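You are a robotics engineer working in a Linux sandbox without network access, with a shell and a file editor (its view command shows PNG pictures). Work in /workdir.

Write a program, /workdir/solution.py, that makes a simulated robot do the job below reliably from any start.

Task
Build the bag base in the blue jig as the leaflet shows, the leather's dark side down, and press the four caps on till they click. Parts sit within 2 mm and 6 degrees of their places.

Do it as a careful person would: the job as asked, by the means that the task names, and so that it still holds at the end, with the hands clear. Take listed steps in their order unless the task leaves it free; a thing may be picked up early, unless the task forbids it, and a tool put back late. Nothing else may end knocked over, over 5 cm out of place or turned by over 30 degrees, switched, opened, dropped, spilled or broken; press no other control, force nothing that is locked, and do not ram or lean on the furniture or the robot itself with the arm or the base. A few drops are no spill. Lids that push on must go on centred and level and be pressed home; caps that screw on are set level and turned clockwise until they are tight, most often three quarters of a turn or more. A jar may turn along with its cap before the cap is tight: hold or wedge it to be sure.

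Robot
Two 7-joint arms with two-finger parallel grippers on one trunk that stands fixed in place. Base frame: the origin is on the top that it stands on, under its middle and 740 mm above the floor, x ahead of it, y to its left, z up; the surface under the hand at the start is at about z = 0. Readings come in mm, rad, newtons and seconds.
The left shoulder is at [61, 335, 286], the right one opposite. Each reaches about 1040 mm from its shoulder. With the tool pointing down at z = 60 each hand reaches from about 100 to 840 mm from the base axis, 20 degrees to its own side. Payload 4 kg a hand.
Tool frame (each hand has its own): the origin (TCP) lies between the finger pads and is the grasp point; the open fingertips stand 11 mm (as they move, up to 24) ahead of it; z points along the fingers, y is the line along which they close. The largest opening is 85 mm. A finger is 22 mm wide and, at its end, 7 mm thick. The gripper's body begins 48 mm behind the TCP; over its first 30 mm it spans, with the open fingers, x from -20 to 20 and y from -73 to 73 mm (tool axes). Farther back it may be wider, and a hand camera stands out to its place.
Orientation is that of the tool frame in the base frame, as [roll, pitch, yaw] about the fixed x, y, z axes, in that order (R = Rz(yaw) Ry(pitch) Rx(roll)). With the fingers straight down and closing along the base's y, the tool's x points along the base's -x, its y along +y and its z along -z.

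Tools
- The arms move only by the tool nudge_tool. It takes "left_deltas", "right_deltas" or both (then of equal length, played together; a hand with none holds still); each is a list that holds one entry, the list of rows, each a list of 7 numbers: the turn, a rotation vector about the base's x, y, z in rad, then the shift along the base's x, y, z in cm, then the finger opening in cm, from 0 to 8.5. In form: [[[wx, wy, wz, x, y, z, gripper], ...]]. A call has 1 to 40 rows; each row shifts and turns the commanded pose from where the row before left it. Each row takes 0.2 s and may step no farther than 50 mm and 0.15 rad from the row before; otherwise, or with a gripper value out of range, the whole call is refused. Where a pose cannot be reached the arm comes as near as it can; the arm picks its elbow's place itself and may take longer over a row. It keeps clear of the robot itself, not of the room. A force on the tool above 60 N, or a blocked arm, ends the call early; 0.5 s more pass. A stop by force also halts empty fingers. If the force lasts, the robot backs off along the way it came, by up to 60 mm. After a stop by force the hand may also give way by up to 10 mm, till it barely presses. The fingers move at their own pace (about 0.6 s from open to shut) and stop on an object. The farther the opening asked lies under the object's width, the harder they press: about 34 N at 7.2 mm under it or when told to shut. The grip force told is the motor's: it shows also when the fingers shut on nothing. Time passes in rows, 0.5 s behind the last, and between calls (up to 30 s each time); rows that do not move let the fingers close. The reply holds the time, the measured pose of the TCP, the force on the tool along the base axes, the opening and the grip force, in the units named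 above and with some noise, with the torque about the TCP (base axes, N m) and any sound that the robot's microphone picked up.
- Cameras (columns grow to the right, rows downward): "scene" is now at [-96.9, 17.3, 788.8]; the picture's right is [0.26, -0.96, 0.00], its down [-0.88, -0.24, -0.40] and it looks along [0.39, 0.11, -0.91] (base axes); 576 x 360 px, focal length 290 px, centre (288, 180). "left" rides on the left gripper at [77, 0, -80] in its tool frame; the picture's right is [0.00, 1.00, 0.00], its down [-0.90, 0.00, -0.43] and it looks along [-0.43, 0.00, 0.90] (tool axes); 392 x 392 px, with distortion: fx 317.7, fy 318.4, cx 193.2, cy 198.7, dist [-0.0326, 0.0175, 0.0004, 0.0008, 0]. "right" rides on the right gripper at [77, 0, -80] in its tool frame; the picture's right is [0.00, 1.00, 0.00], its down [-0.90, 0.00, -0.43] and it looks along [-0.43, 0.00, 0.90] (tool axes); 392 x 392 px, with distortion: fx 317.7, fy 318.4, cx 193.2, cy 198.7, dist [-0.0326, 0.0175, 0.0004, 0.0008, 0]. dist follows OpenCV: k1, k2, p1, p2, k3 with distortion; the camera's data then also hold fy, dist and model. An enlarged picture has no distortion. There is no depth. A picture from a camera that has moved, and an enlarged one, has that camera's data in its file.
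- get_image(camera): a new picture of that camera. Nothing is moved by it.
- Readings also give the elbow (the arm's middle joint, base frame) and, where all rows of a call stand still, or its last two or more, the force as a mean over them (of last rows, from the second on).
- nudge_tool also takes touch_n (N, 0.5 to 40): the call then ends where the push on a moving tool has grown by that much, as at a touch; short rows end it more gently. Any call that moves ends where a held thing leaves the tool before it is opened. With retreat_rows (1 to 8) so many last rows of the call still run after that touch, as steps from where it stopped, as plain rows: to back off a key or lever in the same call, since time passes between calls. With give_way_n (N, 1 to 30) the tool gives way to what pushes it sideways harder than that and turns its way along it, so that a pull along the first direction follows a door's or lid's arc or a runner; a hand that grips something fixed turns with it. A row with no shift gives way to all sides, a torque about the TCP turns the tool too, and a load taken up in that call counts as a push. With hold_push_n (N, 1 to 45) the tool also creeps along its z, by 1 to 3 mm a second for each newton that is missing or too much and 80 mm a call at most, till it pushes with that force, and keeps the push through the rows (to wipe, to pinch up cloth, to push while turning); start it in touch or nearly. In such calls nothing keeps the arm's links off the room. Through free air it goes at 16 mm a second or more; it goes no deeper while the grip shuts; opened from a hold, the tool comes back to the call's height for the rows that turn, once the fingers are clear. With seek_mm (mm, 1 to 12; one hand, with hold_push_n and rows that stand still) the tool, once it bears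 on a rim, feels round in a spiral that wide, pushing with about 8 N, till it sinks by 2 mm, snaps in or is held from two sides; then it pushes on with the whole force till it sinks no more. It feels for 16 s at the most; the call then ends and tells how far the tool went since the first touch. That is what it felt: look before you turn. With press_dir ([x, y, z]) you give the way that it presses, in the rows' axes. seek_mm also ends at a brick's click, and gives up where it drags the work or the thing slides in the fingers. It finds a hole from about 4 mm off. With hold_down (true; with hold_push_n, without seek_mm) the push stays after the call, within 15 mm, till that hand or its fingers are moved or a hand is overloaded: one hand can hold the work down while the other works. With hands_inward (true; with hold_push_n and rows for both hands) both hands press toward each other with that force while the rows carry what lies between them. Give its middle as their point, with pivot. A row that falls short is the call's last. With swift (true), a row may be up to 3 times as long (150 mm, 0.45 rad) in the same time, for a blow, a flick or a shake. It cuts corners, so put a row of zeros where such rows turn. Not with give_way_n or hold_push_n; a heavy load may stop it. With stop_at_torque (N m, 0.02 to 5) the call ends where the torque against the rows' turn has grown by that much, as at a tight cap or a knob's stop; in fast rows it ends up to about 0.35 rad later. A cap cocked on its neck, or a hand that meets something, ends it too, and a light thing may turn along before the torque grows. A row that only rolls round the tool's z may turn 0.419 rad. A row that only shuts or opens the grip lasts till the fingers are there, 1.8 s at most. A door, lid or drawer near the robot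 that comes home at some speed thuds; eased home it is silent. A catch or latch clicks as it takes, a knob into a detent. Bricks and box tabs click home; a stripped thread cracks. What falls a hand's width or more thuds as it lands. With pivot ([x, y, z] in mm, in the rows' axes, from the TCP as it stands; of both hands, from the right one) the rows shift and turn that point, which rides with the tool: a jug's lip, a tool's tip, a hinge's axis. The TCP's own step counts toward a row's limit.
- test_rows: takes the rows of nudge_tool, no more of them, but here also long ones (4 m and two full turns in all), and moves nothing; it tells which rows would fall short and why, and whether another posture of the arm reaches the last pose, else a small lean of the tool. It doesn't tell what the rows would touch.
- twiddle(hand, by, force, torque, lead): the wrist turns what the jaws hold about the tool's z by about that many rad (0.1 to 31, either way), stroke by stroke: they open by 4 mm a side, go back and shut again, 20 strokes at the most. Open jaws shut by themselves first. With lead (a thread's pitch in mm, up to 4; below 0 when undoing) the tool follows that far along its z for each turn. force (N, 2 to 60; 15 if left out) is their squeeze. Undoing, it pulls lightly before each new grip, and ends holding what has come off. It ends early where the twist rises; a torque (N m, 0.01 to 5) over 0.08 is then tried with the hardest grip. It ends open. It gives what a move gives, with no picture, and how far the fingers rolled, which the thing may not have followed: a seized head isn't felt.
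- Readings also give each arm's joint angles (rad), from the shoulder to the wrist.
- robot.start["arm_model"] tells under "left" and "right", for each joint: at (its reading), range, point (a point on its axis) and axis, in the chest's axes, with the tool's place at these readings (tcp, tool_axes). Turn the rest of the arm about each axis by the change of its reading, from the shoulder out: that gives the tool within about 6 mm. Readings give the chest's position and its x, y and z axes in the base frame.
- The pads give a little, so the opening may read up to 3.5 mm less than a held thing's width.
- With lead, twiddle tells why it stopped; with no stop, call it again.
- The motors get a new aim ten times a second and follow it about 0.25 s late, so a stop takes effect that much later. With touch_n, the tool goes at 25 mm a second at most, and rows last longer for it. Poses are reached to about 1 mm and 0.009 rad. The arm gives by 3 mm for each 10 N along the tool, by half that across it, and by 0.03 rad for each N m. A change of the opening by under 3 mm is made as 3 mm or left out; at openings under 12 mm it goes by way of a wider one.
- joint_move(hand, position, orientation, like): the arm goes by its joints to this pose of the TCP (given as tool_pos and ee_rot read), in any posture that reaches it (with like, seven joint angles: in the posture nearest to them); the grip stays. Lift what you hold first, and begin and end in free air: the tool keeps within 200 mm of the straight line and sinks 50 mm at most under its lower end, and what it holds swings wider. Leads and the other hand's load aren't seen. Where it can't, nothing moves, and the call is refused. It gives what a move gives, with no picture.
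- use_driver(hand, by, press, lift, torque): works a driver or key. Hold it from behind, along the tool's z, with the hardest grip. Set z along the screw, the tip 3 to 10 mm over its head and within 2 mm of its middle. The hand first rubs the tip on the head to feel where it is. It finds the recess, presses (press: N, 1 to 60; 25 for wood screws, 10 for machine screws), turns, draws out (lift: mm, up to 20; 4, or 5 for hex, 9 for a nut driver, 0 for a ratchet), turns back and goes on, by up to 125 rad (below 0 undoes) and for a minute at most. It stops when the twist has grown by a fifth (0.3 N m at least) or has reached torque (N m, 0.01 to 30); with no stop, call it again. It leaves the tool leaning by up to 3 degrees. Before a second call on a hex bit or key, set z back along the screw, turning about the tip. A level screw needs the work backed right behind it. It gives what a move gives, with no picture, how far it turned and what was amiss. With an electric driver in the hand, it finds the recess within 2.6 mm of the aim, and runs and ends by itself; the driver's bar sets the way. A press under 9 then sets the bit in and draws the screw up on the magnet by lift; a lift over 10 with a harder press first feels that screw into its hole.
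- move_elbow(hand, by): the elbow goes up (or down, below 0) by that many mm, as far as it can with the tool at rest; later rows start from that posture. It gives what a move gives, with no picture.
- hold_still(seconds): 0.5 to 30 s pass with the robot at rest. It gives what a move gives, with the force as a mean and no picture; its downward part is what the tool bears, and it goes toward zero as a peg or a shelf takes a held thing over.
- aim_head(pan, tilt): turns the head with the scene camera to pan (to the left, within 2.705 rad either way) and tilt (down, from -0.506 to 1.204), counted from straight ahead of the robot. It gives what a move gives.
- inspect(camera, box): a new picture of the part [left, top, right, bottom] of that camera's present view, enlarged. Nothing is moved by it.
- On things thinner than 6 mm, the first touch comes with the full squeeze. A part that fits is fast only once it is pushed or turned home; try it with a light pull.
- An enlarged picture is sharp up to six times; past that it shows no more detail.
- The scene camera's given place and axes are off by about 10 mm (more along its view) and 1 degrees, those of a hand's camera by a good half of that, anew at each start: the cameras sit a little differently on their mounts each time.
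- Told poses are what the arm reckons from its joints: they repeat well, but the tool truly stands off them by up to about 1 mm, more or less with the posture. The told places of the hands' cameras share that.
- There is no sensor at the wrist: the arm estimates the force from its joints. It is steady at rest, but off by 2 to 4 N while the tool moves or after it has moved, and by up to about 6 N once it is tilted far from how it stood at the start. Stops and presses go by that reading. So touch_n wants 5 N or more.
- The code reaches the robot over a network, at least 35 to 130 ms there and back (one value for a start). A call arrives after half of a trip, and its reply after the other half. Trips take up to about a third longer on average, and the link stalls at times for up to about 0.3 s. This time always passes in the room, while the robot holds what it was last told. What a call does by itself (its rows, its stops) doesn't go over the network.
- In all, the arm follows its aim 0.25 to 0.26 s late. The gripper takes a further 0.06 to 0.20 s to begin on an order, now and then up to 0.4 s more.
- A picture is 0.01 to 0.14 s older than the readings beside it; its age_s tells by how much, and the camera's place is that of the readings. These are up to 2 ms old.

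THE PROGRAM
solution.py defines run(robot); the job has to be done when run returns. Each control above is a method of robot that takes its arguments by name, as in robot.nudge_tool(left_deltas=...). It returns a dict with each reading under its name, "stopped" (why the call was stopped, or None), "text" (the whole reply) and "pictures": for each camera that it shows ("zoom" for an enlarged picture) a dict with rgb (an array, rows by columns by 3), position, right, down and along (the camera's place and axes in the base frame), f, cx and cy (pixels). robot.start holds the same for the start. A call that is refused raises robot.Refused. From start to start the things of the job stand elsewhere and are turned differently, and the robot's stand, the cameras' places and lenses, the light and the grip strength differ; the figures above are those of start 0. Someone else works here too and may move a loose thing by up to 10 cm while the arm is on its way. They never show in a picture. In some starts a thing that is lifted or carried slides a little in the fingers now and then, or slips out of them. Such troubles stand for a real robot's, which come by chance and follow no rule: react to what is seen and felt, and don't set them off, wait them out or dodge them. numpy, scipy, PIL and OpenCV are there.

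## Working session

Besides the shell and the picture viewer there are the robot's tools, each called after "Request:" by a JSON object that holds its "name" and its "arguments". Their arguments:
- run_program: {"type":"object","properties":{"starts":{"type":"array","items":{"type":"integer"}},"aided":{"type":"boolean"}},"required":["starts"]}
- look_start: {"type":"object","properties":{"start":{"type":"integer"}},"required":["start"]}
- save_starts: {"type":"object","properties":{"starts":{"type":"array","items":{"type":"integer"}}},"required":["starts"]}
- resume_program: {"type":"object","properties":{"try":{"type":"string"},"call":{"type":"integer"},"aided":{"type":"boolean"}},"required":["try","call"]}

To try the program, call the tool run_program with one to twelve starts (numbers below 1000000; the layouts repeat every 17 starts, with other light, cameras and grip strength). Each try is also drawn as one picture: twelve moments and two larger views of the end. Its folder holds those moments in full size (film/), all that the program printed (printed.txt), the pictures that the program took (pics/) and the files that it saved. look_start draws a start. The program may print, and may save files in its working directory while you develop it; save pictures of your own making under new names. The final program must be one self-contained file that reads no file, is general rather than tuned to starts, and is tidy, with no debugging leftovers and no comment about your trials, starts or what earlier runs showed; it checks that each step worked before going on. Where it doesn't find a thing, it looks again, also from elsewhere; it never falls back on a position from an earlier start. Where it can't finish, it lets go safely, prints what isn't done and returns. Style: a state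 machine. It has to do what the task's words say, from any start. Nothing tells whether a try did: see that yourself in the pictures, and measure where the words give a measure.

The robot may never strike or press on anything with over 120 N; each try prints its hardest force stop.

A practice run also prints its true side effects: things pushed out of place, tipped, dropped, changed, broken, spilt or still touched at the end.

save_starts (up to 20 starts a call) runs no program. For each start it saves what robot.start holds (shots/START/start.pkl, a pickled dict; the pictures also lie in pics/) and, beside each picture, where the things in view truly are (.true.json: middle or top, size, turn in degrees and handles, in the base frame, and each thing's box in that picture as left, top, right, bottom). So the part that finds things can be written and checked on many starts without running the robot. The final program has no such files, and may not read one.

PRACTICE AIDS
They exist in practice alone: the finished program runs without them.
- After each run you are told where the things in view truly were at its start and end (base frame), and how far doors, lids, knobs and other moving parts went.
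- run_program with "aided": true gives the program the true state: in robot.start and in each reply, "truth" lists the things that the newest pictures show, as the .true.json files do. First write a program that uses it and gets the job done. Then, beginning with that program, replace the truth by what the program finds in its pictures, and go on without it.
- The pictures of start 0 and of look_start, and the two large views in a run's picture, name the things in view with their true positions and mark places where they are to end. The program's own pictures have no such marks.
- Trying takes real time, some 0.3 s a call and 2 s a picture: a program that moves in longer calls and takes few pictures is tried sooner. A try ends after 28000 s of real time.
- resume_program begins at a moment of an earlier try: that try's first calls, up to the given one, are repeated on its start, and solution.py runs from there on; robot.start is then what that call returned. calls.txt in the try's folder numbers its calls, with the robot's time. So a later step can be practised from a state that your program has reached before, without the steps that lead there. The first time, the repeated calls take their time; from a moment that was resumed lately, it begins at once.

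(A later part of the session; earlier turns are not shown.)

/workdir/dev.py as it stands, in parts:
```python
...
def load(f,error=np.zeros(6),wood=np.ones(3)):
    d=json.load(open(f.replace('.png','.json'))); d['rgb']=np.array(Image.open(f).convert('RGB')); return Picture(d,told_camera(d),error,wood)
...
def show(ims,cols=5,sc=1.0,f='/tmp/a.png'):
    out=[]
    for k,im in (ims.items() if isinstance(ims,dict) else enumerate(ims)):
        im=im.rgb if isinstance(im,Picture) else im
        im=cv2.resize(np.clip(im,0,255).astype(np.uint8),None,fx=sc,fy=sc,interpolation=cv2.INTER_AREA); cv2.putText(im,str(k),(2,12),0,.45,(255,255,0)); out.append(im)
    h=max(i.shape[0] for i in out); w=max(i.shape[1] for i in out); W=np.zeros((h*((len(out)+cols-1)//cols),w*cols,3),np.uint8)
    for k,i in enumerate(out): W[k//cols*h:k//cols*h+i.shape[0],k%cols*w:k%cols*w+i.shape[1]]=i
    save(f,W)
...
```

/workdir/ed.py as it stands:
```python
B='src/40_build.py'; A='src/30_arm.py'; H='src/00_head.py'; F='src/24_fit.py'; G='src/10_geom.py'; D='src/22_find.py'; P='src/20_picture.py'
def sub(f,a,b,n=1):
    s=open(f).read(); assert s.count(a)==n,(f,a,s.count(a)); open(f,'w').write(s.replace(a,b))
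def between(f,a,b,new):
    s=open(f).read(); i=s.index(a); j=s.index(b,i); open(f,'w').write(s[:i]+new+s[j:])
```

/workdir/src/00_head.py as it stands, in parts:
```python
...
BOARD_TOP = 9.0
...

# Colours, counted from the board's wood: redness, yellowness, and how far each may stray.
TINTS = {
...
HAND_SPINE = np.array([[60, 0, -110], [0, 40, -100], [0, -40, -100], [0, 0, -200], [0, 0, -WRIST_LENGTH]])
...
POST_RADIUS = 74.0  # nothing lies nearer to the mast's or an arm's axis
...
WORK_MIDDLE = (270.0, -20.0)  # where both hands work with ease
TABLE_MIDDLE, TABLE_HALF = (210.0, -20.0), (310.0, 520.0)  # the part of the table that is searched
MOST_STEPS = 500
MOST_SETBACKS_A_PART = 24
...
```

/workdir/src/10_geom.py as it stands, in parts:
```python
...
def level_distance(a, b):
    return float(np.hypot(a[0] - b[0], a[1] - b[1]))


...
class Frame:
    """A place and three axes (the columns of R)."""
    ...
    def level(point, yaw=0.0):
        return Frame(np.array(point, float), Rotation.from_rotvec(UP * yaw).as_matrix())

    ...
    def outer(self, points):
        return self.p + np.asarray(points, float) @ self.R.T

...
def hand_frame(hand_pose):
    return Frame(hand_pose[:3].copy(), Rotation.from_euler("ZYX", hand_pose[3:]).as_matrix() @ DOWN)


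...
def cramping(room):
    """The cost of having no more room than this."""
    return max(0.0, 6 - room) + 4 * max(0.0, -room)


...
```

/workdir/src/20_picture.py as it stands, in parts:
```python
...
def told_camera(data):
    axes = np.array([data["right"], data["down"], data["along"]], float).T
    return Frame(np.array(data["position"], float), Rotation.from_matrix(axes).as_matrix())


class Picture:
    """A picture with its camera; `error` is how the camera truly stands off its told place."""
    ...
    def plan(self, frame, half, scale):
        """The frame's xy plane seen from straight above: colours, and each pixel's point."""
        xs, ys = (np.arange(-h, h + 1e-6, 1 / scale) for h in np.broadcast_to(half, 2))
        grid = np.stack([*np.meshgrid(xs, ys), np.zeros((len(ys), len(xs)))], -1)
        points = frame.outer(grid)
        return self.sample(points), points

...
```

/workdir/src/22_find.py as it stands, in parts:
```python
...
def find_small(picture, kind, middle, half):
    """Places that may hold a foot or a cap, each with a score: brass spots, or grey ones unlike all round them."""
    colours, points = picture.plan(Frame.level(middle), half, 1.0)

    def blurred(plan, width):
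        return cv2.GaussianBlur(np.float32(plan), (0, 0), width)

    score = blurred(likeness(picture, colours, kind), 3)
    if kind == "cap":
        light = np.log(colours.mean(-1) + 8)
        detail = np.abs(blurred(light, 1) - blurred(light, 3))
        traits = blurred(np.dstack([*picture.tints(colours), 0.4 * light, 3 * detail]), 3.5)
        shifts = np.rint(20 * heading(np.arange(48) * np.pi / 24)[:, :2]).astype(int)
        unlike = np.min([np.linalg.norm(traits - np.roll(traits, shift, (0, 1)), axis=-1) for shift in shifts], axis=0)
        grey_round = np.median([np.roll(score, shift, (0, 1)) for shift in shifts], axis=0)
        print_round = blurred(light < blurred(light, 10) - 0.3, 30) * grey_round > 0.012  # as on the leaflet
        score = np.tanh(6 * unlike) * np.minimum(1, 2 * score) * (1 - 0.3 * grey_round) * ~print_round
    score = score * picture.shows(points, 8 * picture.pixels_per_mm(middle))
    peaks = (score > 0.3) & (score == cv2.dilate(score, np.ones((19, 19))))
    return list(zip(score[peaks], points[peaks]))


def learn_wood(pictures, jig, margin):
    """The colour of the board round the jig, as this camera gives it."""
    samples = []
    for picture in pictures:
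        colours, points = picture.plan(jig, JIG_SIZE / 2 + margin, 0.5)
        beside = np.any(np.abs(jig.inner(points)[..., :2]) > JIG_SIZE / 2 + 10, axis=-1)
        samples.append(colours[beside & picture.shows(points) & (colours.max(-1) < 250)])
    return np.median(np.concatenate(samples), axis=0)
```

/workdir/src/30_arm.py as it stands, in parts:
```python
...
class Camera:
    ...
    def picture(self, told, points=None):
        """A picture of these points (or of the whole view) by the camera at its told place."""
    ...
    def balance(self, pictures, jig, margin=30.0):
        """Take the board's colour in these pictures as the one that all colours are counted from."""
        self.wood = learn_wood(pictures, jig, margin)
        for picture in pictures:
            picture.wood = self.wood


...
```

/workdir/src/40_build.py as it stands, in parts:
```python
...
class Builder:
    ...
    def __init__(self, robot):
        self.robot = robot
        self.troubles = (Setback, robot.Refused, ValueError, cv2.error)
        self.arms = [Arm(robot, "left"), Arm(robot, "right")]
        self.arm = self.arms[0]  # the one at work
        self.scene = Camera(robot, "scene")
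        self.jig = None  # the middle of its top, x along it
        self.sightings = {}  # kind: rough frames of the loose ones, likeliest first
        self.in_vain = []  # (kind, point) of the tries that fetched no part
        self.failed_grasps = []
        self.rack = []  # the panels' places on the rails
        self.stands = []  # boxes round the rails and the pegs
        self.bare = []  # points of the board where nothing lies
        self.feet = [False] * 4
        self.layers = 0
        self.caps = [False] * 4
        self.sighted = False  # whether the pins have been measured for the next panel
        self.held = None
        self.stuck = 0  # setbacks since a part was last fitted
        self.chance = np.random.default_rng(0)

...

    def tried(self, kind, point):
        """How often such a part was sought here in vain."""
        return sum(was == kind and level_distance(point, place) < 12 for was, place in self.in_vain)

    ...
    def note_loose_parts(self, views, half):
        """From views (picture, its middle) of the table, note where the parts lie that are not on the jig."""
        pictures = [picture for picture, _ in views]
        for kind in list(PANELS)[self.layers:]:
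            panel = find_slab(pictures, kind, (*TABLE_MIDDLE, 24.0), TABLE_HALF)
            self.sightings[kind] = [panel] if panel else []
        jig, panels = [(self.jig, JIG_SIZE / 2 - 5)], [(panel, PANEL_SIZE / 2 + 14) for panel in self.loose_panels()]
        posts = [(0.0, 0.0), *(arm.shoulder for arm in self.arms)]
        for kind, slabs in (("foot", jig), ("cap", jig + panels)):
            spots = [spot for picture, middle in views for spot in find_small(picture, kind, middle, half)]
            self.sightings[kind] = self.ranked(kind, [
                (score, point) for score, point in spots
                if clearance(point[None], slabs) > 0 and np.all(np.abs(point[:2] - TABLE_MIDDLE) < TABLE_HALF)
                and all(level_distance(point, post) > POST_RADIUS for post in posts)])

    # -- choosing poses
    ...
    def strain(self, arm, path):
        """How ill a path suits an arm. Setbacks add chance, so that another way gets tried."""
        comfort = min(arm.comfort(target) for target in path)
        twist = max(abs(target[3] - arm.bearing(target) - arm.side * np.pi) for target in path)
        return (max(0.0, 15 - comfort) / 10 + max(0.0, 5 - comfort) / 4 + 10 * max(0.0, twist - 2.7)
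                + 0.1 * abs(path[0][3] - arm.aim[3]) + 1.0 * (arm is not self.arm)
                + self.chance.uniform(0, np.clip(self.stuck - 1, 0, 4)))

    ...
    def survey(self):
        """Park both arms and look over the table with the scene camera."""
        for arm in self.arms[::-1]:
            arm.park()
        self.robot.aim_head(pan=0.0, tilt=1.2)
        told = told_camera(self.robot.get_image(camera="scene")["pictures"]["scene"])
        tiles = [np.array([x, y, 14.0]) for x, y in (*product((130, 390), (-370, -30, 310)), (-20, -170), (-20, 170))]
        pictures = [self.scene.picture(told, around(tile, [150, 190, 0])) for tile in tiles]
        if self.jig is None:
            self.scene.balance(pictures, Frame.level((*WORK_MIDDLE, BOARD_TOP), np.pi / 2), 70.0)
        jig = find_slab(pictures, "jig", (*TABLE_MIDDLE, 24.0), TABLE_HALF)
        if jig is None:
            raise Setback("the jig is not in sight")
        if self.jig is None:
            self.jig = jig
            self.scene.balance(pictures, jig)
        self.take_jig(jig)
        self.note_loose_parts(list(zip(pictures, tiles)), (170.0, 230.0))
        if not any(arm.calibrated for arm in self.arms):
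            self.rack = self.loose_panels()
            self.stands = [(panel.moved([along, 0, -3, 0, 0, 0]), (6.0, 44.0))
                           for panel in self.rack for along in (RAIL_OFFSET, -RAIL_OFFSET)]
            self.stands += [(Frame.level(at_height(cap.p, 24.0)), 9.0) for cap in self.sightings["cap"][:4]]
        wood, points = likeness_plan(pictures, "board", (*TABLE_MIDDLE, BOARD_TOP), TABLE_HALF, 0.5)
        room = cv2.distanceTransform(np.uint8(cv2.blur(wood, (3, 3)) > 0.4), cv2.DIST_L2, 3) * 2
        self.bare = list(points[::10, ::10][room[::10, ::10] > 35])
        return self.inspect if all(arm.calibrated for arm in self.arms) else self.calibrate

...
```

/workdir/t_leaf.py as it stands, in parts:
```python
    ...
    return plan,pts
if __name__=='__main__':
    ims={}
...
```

```bash
cd /workdir && cat src/30_arm.py && cat dev.py off.py
```

```text
# ---------------------------------------------------------------- robot

class Camera:
    """Takes enlarged pictures of chosen places."""

    def __init__(self, robot, name):
        self.robot = robot
        self.name = name
        self.lens = robot.start["pictures"][name]
        self.error = np.zeros(6)
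        self.wood = np.ones(3)

    def picture(self, told, points=None):
        """A picture of these points (or of the whole view) by the camera at its told place."""
        view = Picture(self.lens, told, self.error)
        low, high = np.zeros(2), view.size.astype(float)
        if points is not None:
            pixels = view.project(np.reshape(points, (-1, 3)))
            span = np.clip(np.max(np.ptp(pixels, axis=0) / view.size), 1 / 6, 1) * view.size
            low = np.clip((pixels.min(0) + pixels.max(0) - span) / 2, 0, view.size - span)
            high = low + span
        reply = self.robot.inspect(camera=self.name, box=[int(round(v)) for v in (*low, *high)])
        return Picture(reply["pictures"]["zoom"], told, self.error, self.wood)

    def balance(self, pictures, jig, margin=30.0):
        """Take the board's colour in these pictures as the one that all colours are counted from."""
        self.wood = learn_wood(pictures, jig, margin)
        for picture in pictures:
            picture.wood = self.wood


class Arm:
    """One arm with its gripper and camera. Heights are over the table as this arm feels it."""

    def __init__(self, robot, name):
        self.robot = robot
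        self.name = name
        self.side = 1 if name == "left" else -1
        self.camera = Camera(robot, name)
        self.reply = robot.start
        self.gap = 85.0
        self.table = 0.0
        self.clicked = False  # set when the microphone picks up a click
        self.calibrated = False
        self.parked = self.has_parked = False
        self.shoulder = np.array(robot.start["arm_model"][name]["point"][1]) + robot.start["chest position"]
        self.aim = hand_pose(self.frame, 0.0)
        self.mount = self.frame.inverse().times(told_camera(self.camera.lens))

    # -- readings

    def reading(self, key):
        return self.reply[f"{self.name}_{key}"]

    @property
    def frame(self):
        axes = Rotation.from_euler("xyz", self.reading("ee_rot")).as_matrix()
        return Frame(np.array(self.reading("tool_pos")) + FINGERTIP * axes[:, 2] - UP * self.table, axes)

    @property
    def pose(self):
        return hand_pose(self.frame, self.aim[3])

    @property
    def opening(self):
        return self.reading("finger_gap")

    @property
    def lens_place(self):
        """The camera's true place in the hand."""
        return self.mount.moved(self.camera.error)

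    def rest(self):
        self.reply = self.robot.hold_still(seconds=0.5)

    def look(self, points=None):
        """A picture whose camera is placed by the hand's own reading, so that both agree."""
        self.rest()
        picture = self.camera.picture(self.frame.times(self.mount), points)
        for side in (1, -1):
            picture.hide(self.frame.outer(finger_points(self.opening, side)))
        return picture

    # -- reach

    def bearing(self, point):
        return float(np.arctan2(point[1] - self.shoulder[1], point[0] - self.shoulder[0]))

    def wound(self, point, yaw):
        """The same yaw, in the turn that the wrist's last joint can take at this point."""
        middle = self.bearing(point) + self.side * np.pi
        return middle + wrap(yaw - middle)

    def comfort(self, target):
        """How far (mm) the arm stays from the ends of its reach, and the hand from the robot's own posts."""
        spine = hand_frame(target).outer(HAND_SPINE)
        distance = np.linalg.norm(spine[-1] - self.shoulder)
        posts = (((0, 0), 75.0), (self.shoulder[:2], 115.0), (self.shoulder[:2] * [1, -1], 130.0))
        room = min(np.linalg.norm(spine[:, :2] - post, axis=1).min() - radius for post, radius in posts)
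        return min(distance - WRIST_REACH[0], WRIST_REACH[1] - distance, room)

    def reaches(self, *path):
        rows = self.rows(path, step=150.0, turn=0.6)
        text = self.robot.test_rows(**{f"{self.name}_deltas": [rows]})["text"]
        return "fall short" not in text

    # -- moves

    def steps(self, path, step, turn=0.13):
        """The poses along a path, in steps no longer than these."""
        poses = [self.aim]
        for target in path:
            start = poses[-1]
            swing = np.abs(target[3:] - start[3:])
            length = np.linalg.norm(target[:3] - start[:3]) + FINGERTIP * swing[1:].sum()
            count = int(max(np.ceil(length / step), np.ceil(np.linalg.norm(swing) / turn), len(poses) == 1))
            poses += [start + (target - start) * (k + 1) / count for k in range(count)]
        return poses

    def rows(self, path, step, turn=0.13):
        frames = [hand_frame(p).moved([0, 0, -FINGERTIP, 0, 0, 0]) for p in self.steps(path, step, turn)]
        return [[*Rotation.from_matrix(b.R @ a.R.T).as_rotvec().tolist(), *((b.p - a.p) / 10).tolist(), self.gap / 10]
                for a, b in zip(frames, frames[1:])]

    def still(self, count):
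        return [[0, 0, 0, 0, 0, 0, self.gap / 10]] * count

    def play(self, rows, **options):
        """Run the rows. Gives why they were stopped, or None."""
        self.parked = False
        for first in range(0, len(rows), 40):
            self.reply = self.robot.nudge_tool(**{f"{self.name}_deltas": [rows[first:first + 40]]}, **options)
            self.clicked |= any(sound in str(self.reply.get("heard")) for sound in ("snap", "click"))
            if self.reply["stopped"]:
                return self.reply["stopped"]
        return None

    def move(self, *path, step=30.0, slack=3.0):
        """Go through free air along these poses, to within `slack` of the last."""
        for way in (path, path[-1:]):
            stopped = self.play(self.rows(way, step))
            self.aim = path[-1].copy()
            miss = np.abs((self.pose - self.aim) * [1, 1, 1, 120, 120, 120]).max()
            if stopped or miss > 3:
                self.aim = self.pose
            if stopped:
                raise Setback(f"the {self.name} arm was stopped: {stopped}")
            if miss <= slack:
                return
        raise Setback(f"the {self.name} arm fell short")

    def feel(self, target, force, step):
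        """Go slowly to this pose, or to a touch on the way. Tells whether it touched."""
        stopped = self.play(self.rows([target], step), touch_n=force)
        self.aim = np.where(target != self.aim, self.pose, self.aim) if stopped else target.copy()
        if stopped and "as much as was asked" not in stopped:
            self.aim = self.pose
            raise Setback(f"the {self.name} arm was stopped: {stopped}")
        return bool(stopped)

    def lower(self, z, force=7.0, step=2.5):
        """Go straight down to this height, or to a touch. Tells whether it touched."""
        return self.feel(pose(at_height(self.aim, z), *self.aim[3:]), force, step)

    def push(self, force):
        """Press straight down with this force."""
        self.lower(self.aim[2] - force * 0.8, force, step=1.0)

    def feel_way_in(self):
        """With the held part on a rim, feel round for the hole. Tells whether it is in."""
        stopped = self.play(self.still(5), hold_push_n=10.0, seek_mm=4.0)
        self.aim = self.pose
        return bool(stopped) and "it sank" in stopped

    def settle(self, target, tolerance=0.3):
        """Come down on a pose again and again, correcting the aim, till the reading agrees."""
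        offset = np.zeros(6)
        for attempt in range(7):
            self.move(raised(target + offset, 3) + [0, 0, 0, 0.03 * (attempt > 0), 0, 0], target + offset, step=12.0)
            miss = self.pose - target
            if np.hypot(miss[0], miss[1]) < tolerance + 0.03 * attempt and abs(miss[3]) < 0.004:
                return
            offset -= miss * (1.0 if attempt == 0 else 0.6)

    def grip(self, gap):
        self.gap = float(gap)
        self.play(self.still(3))

    def rise(self, z, step=20.0):
        """Go straight up to this height, if lower."""
        if self.aim[2] < z:
            self.move(pose(at_height(self.aim, z), *self.aim[3:]), step=step)

    def route(self, target):
        """The way to a pose: up to the travelling height, across, and down. It turns where there is room."""
        distance, turn = level_distance(self.aim, target), np.abs(target[3:] - self.aim[3:]).max()
        if distance < 20 and turn < 0.6 and self.aim[2] > 55:
            return [pose(at_height(target, max(self.aim[2], target[2])), *target[3:]), target]
        start, end = (pose(at_height(p, max(p[2], TRAVEL_HEIGHT)), *p[3:]) for p in (self.aim, target))
        if distance < 120 and turn < 0.6:
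            return [start, end, target]
        between = [pose((ROOMY, np.clip(p[1], -ROOMY, ROOMY), p[2]), *p[3:]) for p in (start, end) if p[0] < ROOMY - 20]
        return [start, *between, end, target]

    def lift_elbow(self):
        """Where the elbow leans out toward the room, bring it back up over the arm."""
        elbow = np.array(self.reading("elbow")) - self.shoulder
        along = unit(wrist_of(self.aim) - self.shoulder)
        out, up = elbow - along * (elbow @ along), unit(UP - along * along[2])
        way = np.linalg.norm(out) * up - out
        if way[2] > 4 and self.side * way[1] < 0 and self.side * elbow[1] > -150:
            with suppress(self.robot.Refused):
                self.reply = self.robot.move_elbow(hand=self.name, by=float(way[2] + 5))

    def travel(self, target, *beyond, step=30.0):
        """Go along the route in legs, minding the elbow before each."""
        poses = self.steps([*self.route(target), *beyond], step)
        gone = np.cumsum(np.linalg.norm(np.diff([wrist_of(p)[:2] for p in poses], axis=0), axis=1))
        legs = np.floor(gone / (gone[-1] + 1) * np.ceil(gone[-1] / 130))
        for leg in np.unique(legs):
            self.lift_elbow()
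            self.move(*np.array(poses[1:])[legs == leg], step=step + 1, slack=20.0)

    def view(self, point, yaw, distance):
        """The upright pose from which the camera has this point in the middle of its picture."""
        yaw = self.wound(point, yaw)
        lens = hand_frame(pose(np.zeros(3), yaw)).times(self.lens_place)
        return pose(point - lens.outer([0, 0, distance]), yaw)

    def come_out(self):
        if self.parked:
            self.move(pose(GATES[self.name], self.side * np.pi / 2), step=45.0)

    def park(self):
        """Stand high at the arm's own side with the elbow up, clear of the other arm and of the view."""
        if self.parked:
            return
        home = pose(PARKS[self.name], self.side * np.pi / 2)
        gate = pose(GATES[self.name], home[3])
        if self.has_parked and self.reaches(*self.route(gate), home):
            self.travel(gate, home, step=45.0)
        else:
            with suppress(Setback):
                self.rise(OVERVIEW_HEIGHT)
        tcp = hand_frame(home).moved([0, 0, -FINGERTIP, 0, 0, 0])
        bearing = self.side * self.bearing(home)
        like = [-bearing, 0.2, 0.0, 1.2, 0.0, 1.7, np.pi / 2 + bearing]
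        self.reply = self.robot.joint_move(hand=self.name, position=(tcp.p + UP * self.table).tolist(), like=like,
                                           orientation=Rotation.from_matrix(tcp.R).as_euler("xyz").tolist())
        self.aim = home
        self.parked = self.has_parked = True


import glob, json, pickle, numpy as np, cv2
from PIL import Image
np.set_printoptions(precision=2,suppress=True,linewidth=200)
exec(''.join(open(f).read() for f in sorted(glob.glob('/workdir/src/[0-3]*.py'))))
def mk(t,error=np.zeros(6),wood=np.ones(3)):
    rgb,p,R,f,m=t
    return Picture(dict(rgb=rgb,f=f[0],fy=f[1],cx=m[0]+.5,cy=m[1]+.5),Frame(p,R),error,wood)
def load(f,error=np.zeros(6),wood=np.ones(3)):
    d=json.load(open(f.replace('.png','.json'))); d['rgb']=np.array(Image.open(f).convert('RGB')); return Picture(d,told_camera(d),error,wood)
def save(f,im): Image.fromarray(np.clip(im,0,255).astype(np.uint8)).save(f)

def pics(run):
    out={}
    for f in sorted(glob.glob(f'/workdir/runs/{run}/p*.pkl')):
        t,e,w=pickle.load(open(f,'rb')); out[int(f.split('/p')[-1][:-4])]=mk(t,e,w)
    return out
def show(ims,cols=5,sc=1.0,f='/tmp/a.png'):
    out=[]
    for k,im in (ims.items() if isinstance(ims,dict) else enumerate(ims)):
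        im=im.rgb if isinstance(im,Picture) else im
        im=cv2.resize(np.clip(im,0,255).astype(np.uint8),None,fx=sc,fy=sc,interpolation=cv2.INTER_AREA); cv2.putText(im,str(k),(2,12),0,.45,(255,255,0)); out.append(im)
    h=max(i.shape[0] for i in out); w=max(i.shape[1] for i in out); W=np.zeros((h*((len(out)+cols-1)//cols),w*cols,3),np.uint8)
    for k,i in enumerate(out): W[k//cols*h:k//cols*h+i.shape[0],k%cols*w:k%cols*w+i.shape[1]]=i
    save(f,W)
def draw(pic,frame,outline,col=(255,0,0),im=None):
    im=np.ascontiguousarray(np.clip(pic.rgb,0,255).astype(np.uint8)) if im is None else im
    for x,y in pic.project(frame.outer(outline.points)): cv2.circle(im,(int(round(x)),int(round(y))),1,col,-1)
    return im
import os,types,pickle,zlib,base64
os.chdir('/tmp')
import glob
exec(''.join(open(f).read() for f in sorted(glob.glob('/workdir/src/*.py')))+open('/workdir/dbg.py').read())
os.chdir('/workdir')
class R: Refused=Exception; start=None
def state(run,call):
    n,name,x=pickle.loads(zlib.decompress(base64.b64decode(open(f'runs/{run}/s{call:04d}.txt').read())))
    b,a=_dec(x,R,{}); return name,b,a
```

```bash
cd /workdir && cat > t_leaf2.py <<'EOF'
from dev import *
import sys
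def whole(run):
    for f in sorted(glob.glob(f'{run}/pics/*scene.png'))[1:]:
        d=json.load(open(f.replace('.png','.json')))
        p=load(f); p.wood=learn_wood([p],Frame.level((*WORK_MIDDLE,BOARD_TOP),np.pi/2),70.); return p,d
if __name__=='__main__':
    ims={}
    for r in sorted(glob.glob('runs/04[68]_start*')):
        p,d=whole(r)
        c,pts=p.plan(Frame.level((600,0,0)), (250,700), 0.25)
        ims[r[-3:]]=c
    show(ims,cols=11,sc=1.3)
EOF
python t_leaf2.py
```

```text
(no output)
```

View /tmp/a.png

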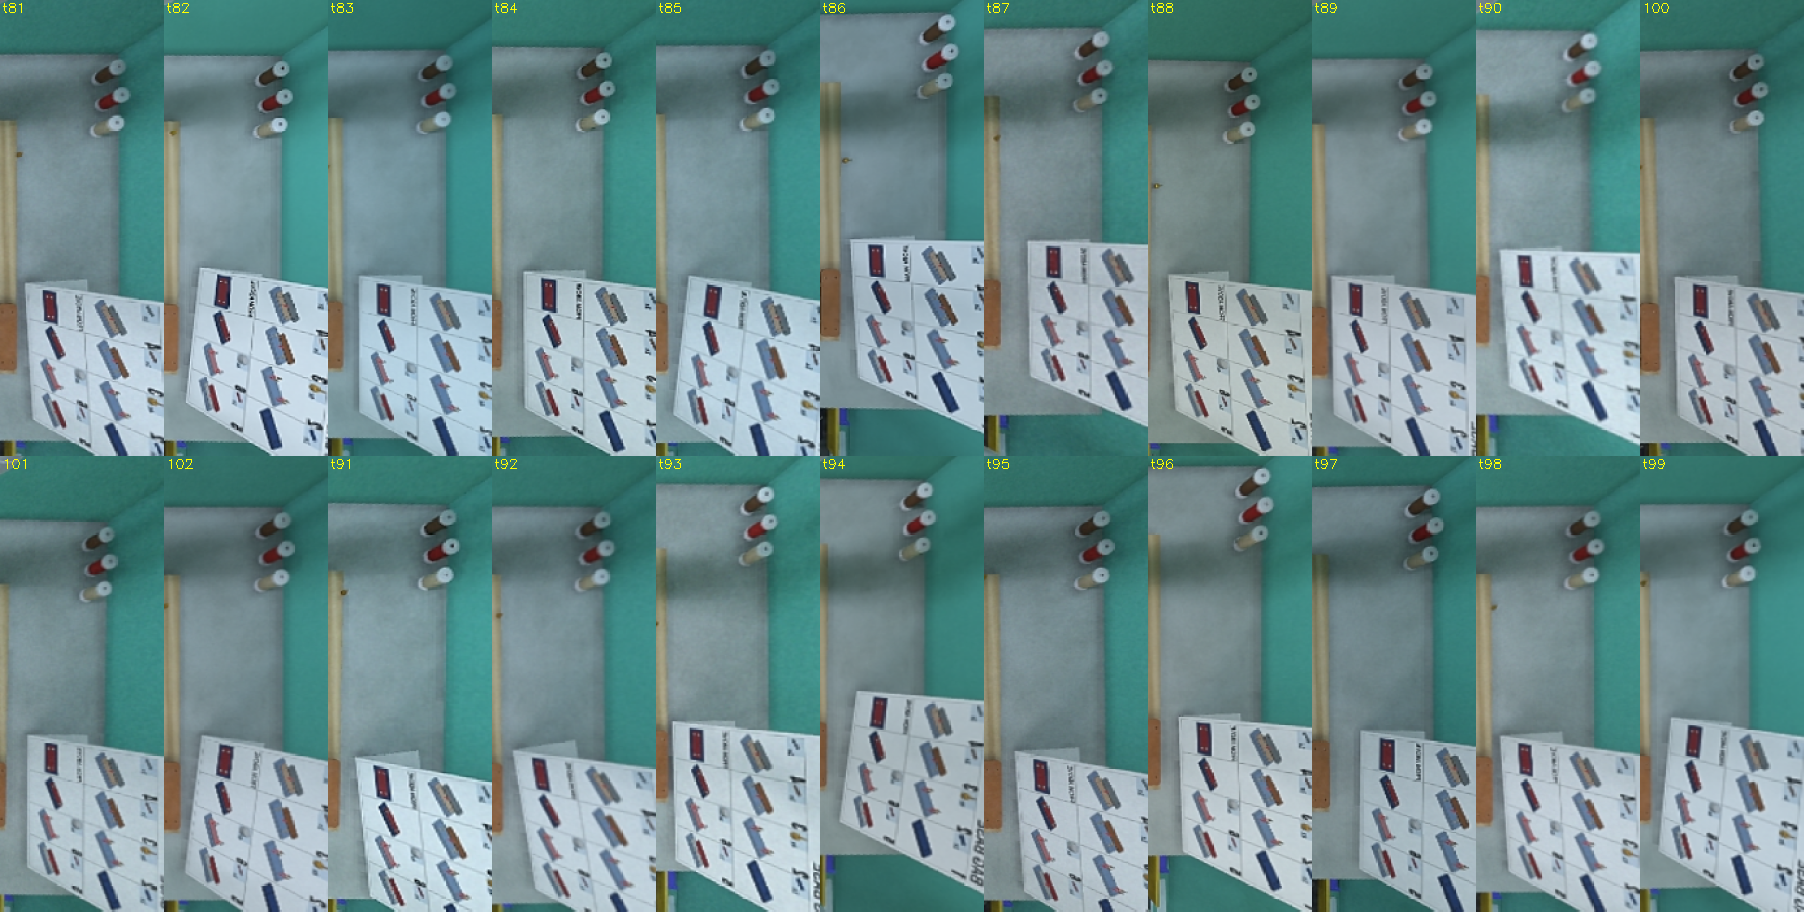

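```bash
cd /workdir && cp -r src src_bak8 && cat > e19.py <<'EOF'
from ed import *
sub(D,'''        print_round = blurred(light < blurred(light, 10) - 0.3, 30) * grey_round > 0.012  # as on the leaflet
        score = np.tanh(6 * unlike) * np.minimum(1, 2 * score) * (1 - 0.3 * grey_round) * ~print_round
''','''        score = np.tanh(6 * unlike) * np.minimum(1, 2 * score) * (1 - 0.3 * grey_round)
''')
sub(D,'''def learn_wood(''','''def find_leaflet(picture):
    """The outline round the leaflet's drawings, cast on the table beyond the board; None where there are none."""
    colours, points = picture.plan(Frame.level((620.0, 0.0, 0.0)), (210.0, 560.0), 0.25)
    light = colours.mean(-1)
    ink = np.uint8(light < 0.75 * cv2.morphologyEx(light, cv2.MORPH_CLOSE, np.ones((15, 15))))
    ink = cv2.morphologyEx(ink, cv2.MORPH_OPEN, np.ones((5, 5)))
    if not ink.any():
        return None
    _, groups = cv2.connectedComponents(cv2.dilate(ink, np.ones((29, 29))))
    drawings = (ink > 0) & (groups == np.bincount(groups[ink > 0]).argmax())
    return cv2.convexHull(np.float32(points[drawings][:, :2]))


def learn_wood(''')
EOF
python e19.py && cat > t_leaf2.py <<'EOF'
from dev import *
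import sys
def whole(run):
    for f in sorted(glob.glob(f'{run}/pics/*scene.png'))[1:]:
        p=load(f); return p
if __name__=='__main__':
    ims={}
    for r in sorted(glob.glob('runs/04[68]_start*')):
        p=whole(r)
        c,pts=p.plan(Frame.level((600,0,0)), (250,700), 0.25)
        h=find_leaflet(p)
        d=np.array([[-cv2.pointPolygonTest(h,(float(q[0]),float(q[1])),True) for q in row] for row in pts])
        c=c.copy(); c[abs(d)<2.5]=(255,0,0); c[abs(d-50)<2.5]=(255,255,0)
        ims[r[-3:]]=c
    show(ims,cols=11,sc=1.3)
EOF
python t_leaf2.py
```

```text
(no output)
```

View /tmp/a.png

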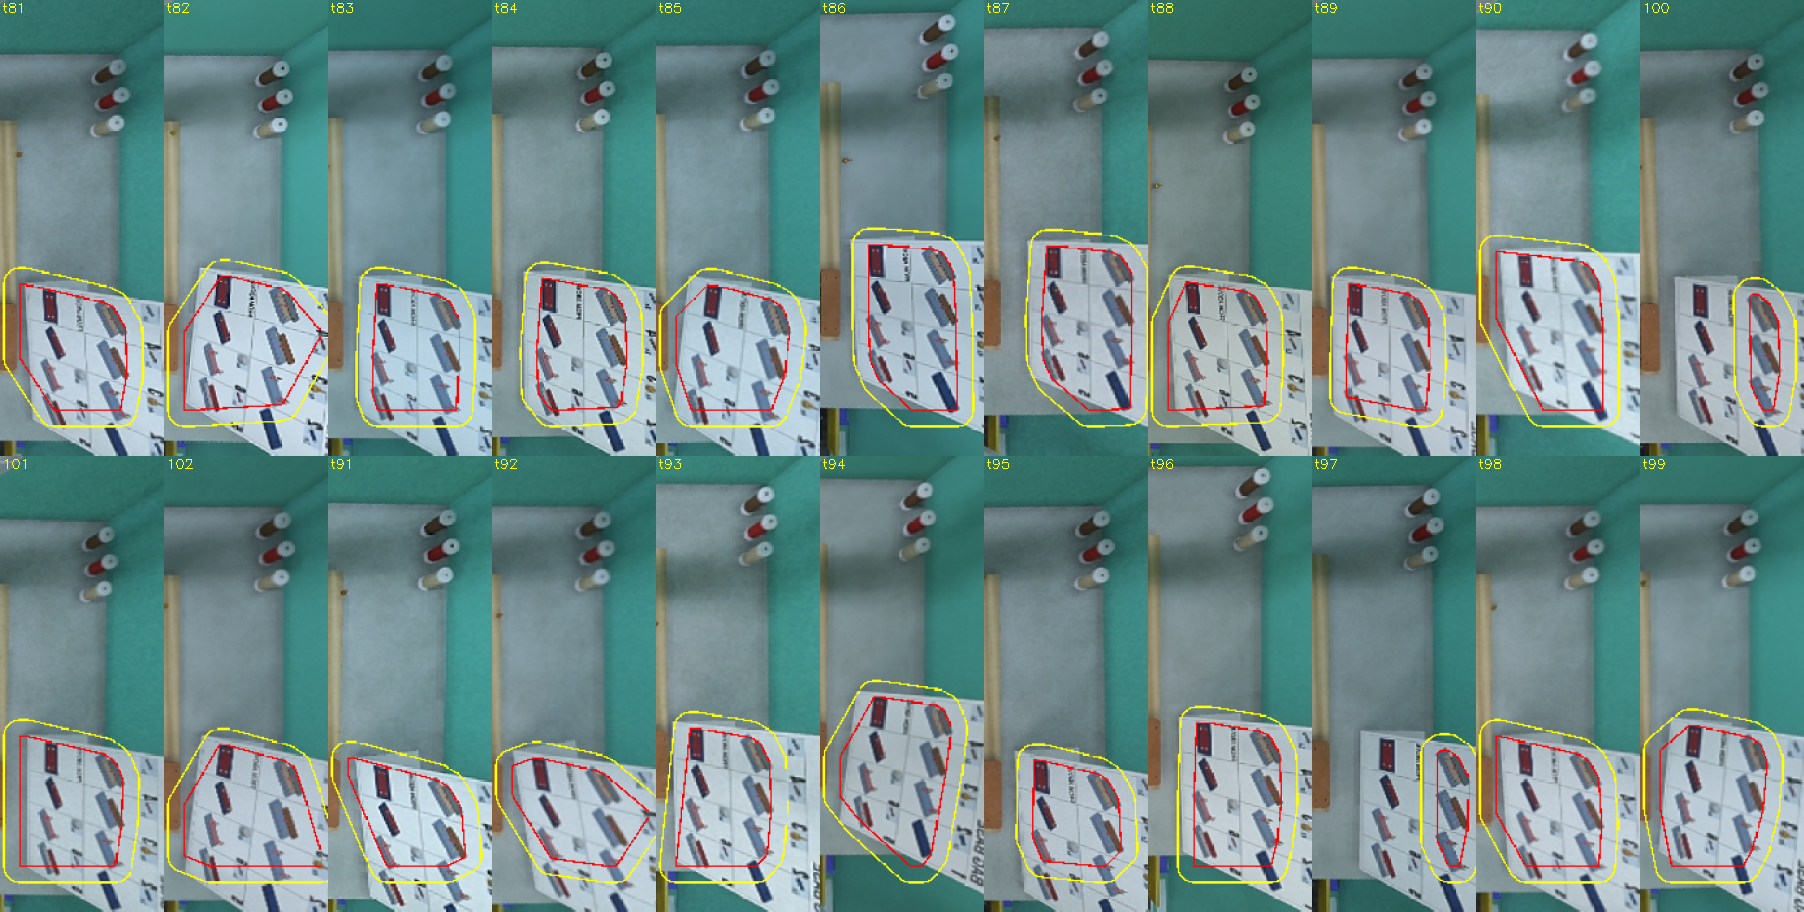

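```bash
cd /workdir && cat > e20.py <<'EOF'
from ed import *
between(D,'def find_leaflet','def learn_wood(','''def find_leaflet(picture):
    """The outline round the leaflet's drawings, cast on the table beyond the board; None where there are none."""
    colours, points = picture.plan(Frame.level((600.0, 0.0, 0.0)), (280.0, 600.0), 0.25)
    light = colours.mean(-1)
    ink = np.uint8(light < 0.7 * cv2.morphologyEx(light, cv2.MORPH_CLOSE, np.ones((15, 15))))
    ink = cv2.morphologyEx(ink, cv2.MORPH_OPEN, np.ones((5, 5))) * (points[..., 0] > BOARD_END)
    if not ink.any():
        return None
    _, groups = cv2.connectedComponents(cv2.dilate(ink, np.ones((41, 41))))
    drawings = (ink > 0) & (groups == np.bincount(groups[ink > 0]).argmax())
    return cv2.convexHull(np.float32(points[drawings][:, :2]))


''')
sub(H,"MOST_STEPS = 500","BOARD_END = 430.0  # the board and the rack lie nearer than this\nMOST_STEPS = 500")
EOF
python e20.py && python t_leaf2.py
```

```text
(no output)
```

View /tmp/a.png

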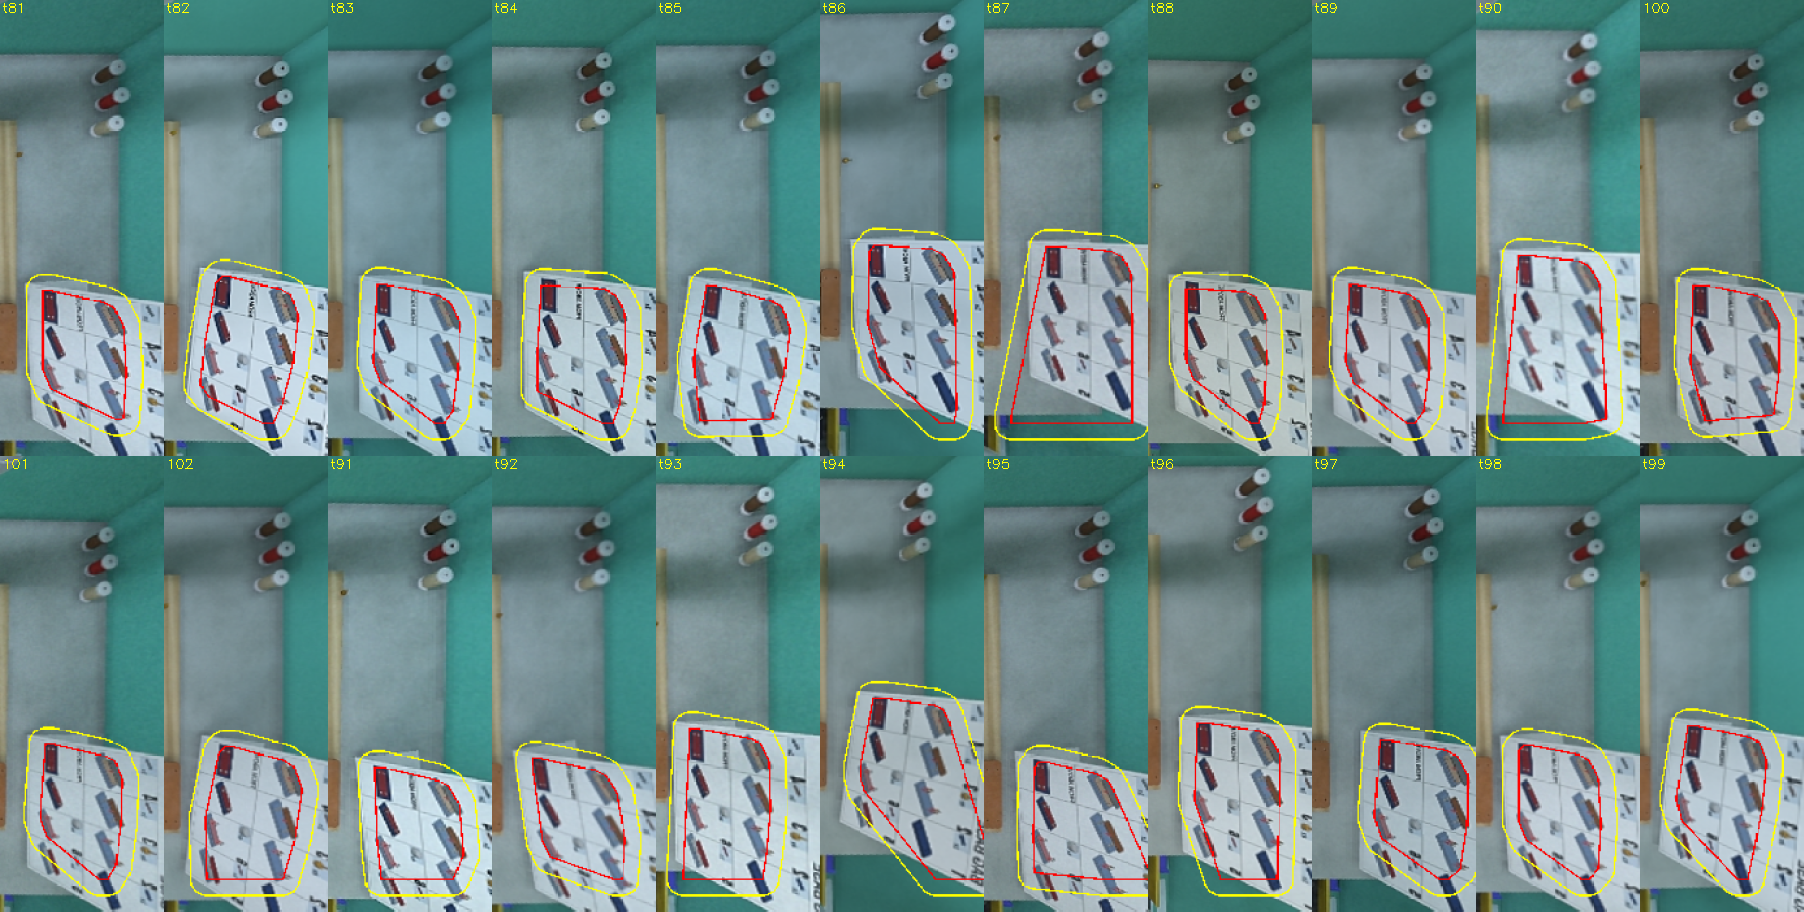

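```bash
cd /workdir && cat > e21.py <<'EOF'
from ed import *
sub(D,"cv2.MORPH_OPEN, np.ones((5, 5)))","cv2.MORPH_OPEN, np.ones((3, 3)))")
sub(B,'''        self.bare = []  # points of the board where nothing lies
''','''        self.bare = []  # points of the board where nothing lies
        self.leaflet = None  # the outline round its drawings
''')
sub(B,'''    def tried(self, kind, point):''','''    def off_leaflet(self, point):
        """How far a point lies clear of the leaflet."""
        if self.leaflet is None:
            return np.inf
        return -cv2.pointPolygonTest(self.leaflet, point[:2].tolist(), True) - LEAFLET_MARGIN

    def tried(self, kind, point):''')
sub(B,'''                and all(level_distance(point, post) > POST_RADIUS for post in posts)])
''','''                and all(level_distance(point, post) > POST_RADIUS for post in posts) and self.off_leaflet(point) > 12])
''')
sub(B,'''        return (max(0.0, 15 - comfort) / 10 + max(0.0, 5 - comfort) / 4 + 10 * max(0.0, twist - 2.7)
                + 0.1''','''        room = min(self.off_leaflet(point) for target in path for point in hand_frame(target).outer(HAND_SPINE[:4]))
        return (max(0.0, 15 - comfort) / 10 + max(0.0, 5 - comfort) / 4 + 10 * max(0.0, twist - 2.7) + cramping(room) / 5
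                + 0.1''')
sub(B,'''        told = told_camera(self.robot.get_image(camera="scene")["pictures"]["scene"])
        tiles =''','''        whole = self.robot.get_image(camera="scene")["pictures"]["scene"]
        told = told_camera(whole)
        tiles =''')
sub(B,'''            self.scene.balance(pictures, jig)
''','''            self.scene.balance(pictures, jig)
            self.leaflet = find_leaflet(Picture(whole, told, self.scene.error))
''')
sub(H,'''# Colours, counted''','''LEAFLET_MARGIN = 50.0  # its paper, round its drawings

# Colours, counted''')
sub(H,'''on it

LEAFLET''','''on it
LEAFLET''')
EOF
python e21.py && python t_leaf2.py && cat dbg.py && grep -n "def comfort" -A8 src/30_arm.py
```

```text
# ---- debugging
import time as _time, traceback as _tb
np.set_printoptions(precision=2,suppress=True,linewidth=220)
_log=open('log.txt','w'); _N=[0,None]
def _P(*a): print(f'[{_N[0]}]',*a,file=_log,flush=True)
def _s(x):
    if isinstance(x,Frame): return f'F({x.p} yaw {np.degrees(x.yaw):.2f} tilt {np.degrees(x.tilt):.1f})'
    if isinstance(x,float): return f'{x:.2f}'
    if isinstance(x,(tuple,list)): return '('+', '.join(_s(v) for v in x[:6])+')'
    if isinstance(x,(Picture,Outline,Arm,Builder)): return ''
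    return str(x)
_depth=[0]
def _wrapf(name):
    f=globals()[name]
    def g(*a,**k):
        _depth[0]+=1
        try: r=f(*a,**k)
        finally: _depth[0]-=1
        if _depth[0]==0 or name in('fit_colour','fit_brass','match_in_space'): _P('   ',name,*[v for v in a if isinstance(v,str)],'->',_s(r))
        return r
    globals()[name]=g
for _n in ('fit','locate','locate_circle','find_slab','fit_brass','match_in_space','measure_foot','measure_cap','measure_panel','best_supported','fit_colour','pattern_frame','calibrate_camera'): _wrapf(_n)
def _wrapm(cls,name,after):
    f=getattr(cls,name)
    def g(self,*a,**k):
        n=_N[0]; r=f(self,*a,**k); _P('  ',name,*after(self,a,r,_N[0]-n)); return r
    g.__name__=name; setattr(cls,name,g)
_wrapm(Arm,'settle',lambda s,a,r,n:(n,a[0],(s.pose-a[0])*[1,1,1,1000,1000,1000]))
_wrapm(Arm,'feel',lambda s,a,r,n:(a[0][:3],r,s.pose,s.reading('wrist_force'),s.opening))
_wrapm(Arm,'grip',lambda s,a,r,n:(a,s.opening,s.reading('gripper_force')))
_wrapm(Builder,'insert',lambda s,a,r,n:(a[0],_s(r),s.held.frame.p,'part',s.part.p))
_wrapm(Builder,'choose',lambda s,a,r,n:(n,s.arm.name,r[-1]))
import pickle as _pk
_move=Arm.move
def _mv(self,*path,**k):
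    try: return _move(self,*path,**k)
    except Setback as e:
        if 'short' in str(e): _P('   SHORT',path[-1],self.pose-path[-1],[l for l in self.reply['text'].split('\n') if 'short' in l or 'reach' in l])
        raise
Arm.move=_mv
_fw=Arm.feel_way_in
def _f(self):
    r=_fw(self); _P('   feel',r,self.pose,[l[:300] for l in self.reply['text'].split('\n') if 'seek' in l or 'felt' in l or 'sank' in l]); return r
Arm.feel_way_in=_f
def _enc(x,seen):
    if hasattr(x,'__func__'): return ('@method',x.__name__)
    if isinstance(x,(Frame,Arm,Camera,Held,Builder)):
        if id(x) in seen: return ('@ref',id(x))
        seen.add(id(x)); return ('@'+type(x).__name__,id(x),{k:_enc(v,seen) for k,v in x.__dict__.items() if k not in('robot','reply','troubles')})
    if isinstance(x,dict): return {k:_enc(v,seen) for k,v in x.items() if k!='rgb'} | ({'rgb':np.zeros(np.shape(x['rgb']),np.uint8)} if 'rgb' in x else {})
    if isinstance(x,(list,tuple)): return type(x)(_enc(v,seen) for v in x)
    return x
def _dec(x,robot,seen):
    if isinstance(x,tuple) and x and isinstance(x[0],str) and x[0].startswith('@'):
        if x[0]=='@method': return getattr([o for o in seen.values() if isinstance(o,Builder)][0],x[1])
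        if x[0]=='@ref': return seen[x[1]]
        o=seen[x[1]]=object.__new__(globals()[x[0][1:]]); o.__dict__.update({k:_dec(v,robot,seen) for k,v in x[2].items()})
        if x[0] in('@Arm','@Camera','@Builder'): o.robot=robot
        if x[0]=='@Builder' and 'rack' not in o.__dict__: o.rack=[Frame.level((x,o.jig.p[1]+270,24),np.pi/2) for x in (348,172,260)]; o.sighted=False
        if x[0]=='@Builder': o.__dict__.setdefault('failed_grasps',[]); o.troubles=(Setback, robot.Refused, ValueError, cv2.error)
        if x[0]=='@Arm': o.reply=robot.start
        return o
    if isinstance(x,dict): return {k:_dec(v,robot,seen) for k,v in x.items()}
    if isinstance(x,(list,tuple)): return type(x)(_dec(v,robot,seen) for v in x)
    return x
import zlib as _z, base64 as _b
_RESUME=None; _CALLS=[0]; _LIMIT=1800
_pic=Camera.picture
def _picture(self,told,points=None):
    p=_pic(self,told,points); reply=_N[1]
    _pk.dump(((p.rgb.astype(np.uint8),told.p,told.R,p.focal,p.middle),self.error,self.wood),open(f'p{_N[0]:04d}.pkl','wb'))
    if self.name!='scene' and _N[0]<0:
        t=told_camera(reply['pictures']['zoom']); _P('      told-hand',t.p-told.p,1000*Rotation.from_matrix(t.R@told.R.T).as_rotvec())
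    return p
Camera.picture=_picture
def _state(name):
    f=getattr(Builder,name)
    def g(self,*a):
        _P('==',name,self.arm.name,self.arm.reply['t'],sum(self.feet),self.layers,sum(self.caps),_s(self.held.frame) if self.held else '')
        if _N[0]>60: open(f's{_N[0]:04d}.txt','w').write(_b.b64encode(_z.compress(_pk.dumps((_N[0],name,_enc((self,a),set()))))).decode())
        try: r=f(self,*a)
        except Exception as e:
            _P('!!',type(e).__name__,e)
            if not isinstance(e,Setback): _P(_tb.format_exc())
            raise
        if name=='survey': _P({k:[f.p[:2].round().tolist() for f in v[:6]] for k,v in self.sightings.items()},len(self.bare))
        return r
    g.__name__=name; setattr(Builder,name,g)
for _n in [n for n in 'find_jig survey calibrate inspect seek grasp fit_foot fit_panel fit_cap press set_down recover finish sweep give_up drag shove turn_over seek_small seek_panel sight_pins'.split() if hasattr(Builder,n)]: _state(_n)
class _Robot:
    def __init__(s,r): s._r=r; s.start=r.start; s.Refused=r.Refused; s.truth={}
    def __getattr__(s,n):
        def g(**k):
            _CALLS[0]+=1
            if _CALLS[0]>_LIMIT: raise SystemError('call limit')
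            _N[0]+=1; r=_N[1]=getattr(s._r,n)(**k)
            if r.get('stopped') and 'as much as was asked' not in r['stopped']: _P('   STOP',r['stopped'])
            if 'left_elbow' in r:
                with open('elbow.txt','a') as f: print(_N[0],*r['left_elbow'],*r['right_elbow'],*r['left_tool_pos'],*r['right_tool_pos'],*r['left_joint angles'],*r['right_joint angles'],file=f)
            for l in r['text'].split('\n'):
                if any(w in l.lower() for w in('sound','click','thud','heard')): _P('   HEARD',l[:200], [x for x in r if x not in s.start])
            T=[(t['name'].split()[-1] if 'panel' not in t['name'] else t['name'].split()[1],*t['centre'],t['yaw'],t['tilt']) for t in r.get('truth',[]) if any(w in t['name'] for w in('foot','cap','panel','jig'))]
            new=[t for t in T if t not in s.truth]
            if new and r.get('pictures'): _P('      truth',' '.join('%s(%g,%g,%g y%g t%g)'%t for t in new)); s.truth.update({t:1 for t in new})
            return r
        return g
_run=run
MOST_SETBACKS_A_PART=8
def _go(b,state):
    b.survey,keep=(lambda: (b.__dict__.pop('survey'),state())[1]),None
    b.run()
def _first(b,state): return state
def run(robot):
    robot=_Robot(robot)
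    if not _RESUME: return _run(robot)
    _N[0],name,x=_pk.loads(_z.decompress(_b.b64decode(_RESUME)))
    b,a=_dec(x,robot,{})
    for arm in b.arms: arm.rest()
    b.stuck=0
    _go(b,_first(b,partial(getattr(b,name),*a)))

94:    def comfort(self, target):
95-        """How far (mm) the arm stays from the ends of its reach, and the hand from the robot's own posts."""
96-        spine = hand_frame(target).outer(HAND_SPINE)
97-        distance = np.linalg.norm(spine[-1] - self.shoulder)
98-        posts = (((0, 0), 75.0), (self.shoulder[:2], 115.0), (self.shoulder[:2] * [1, -1], 130.0))
99-        room = min(np.linalg.norm(spine[:, :2] - post, axis=1).min() - radius for post, radius in posts)
100-        return min(distance - WRIST_REACH[0], WRIST_REACH[1] - distance, room)
101-
102-    def reaches(self, *path):
```

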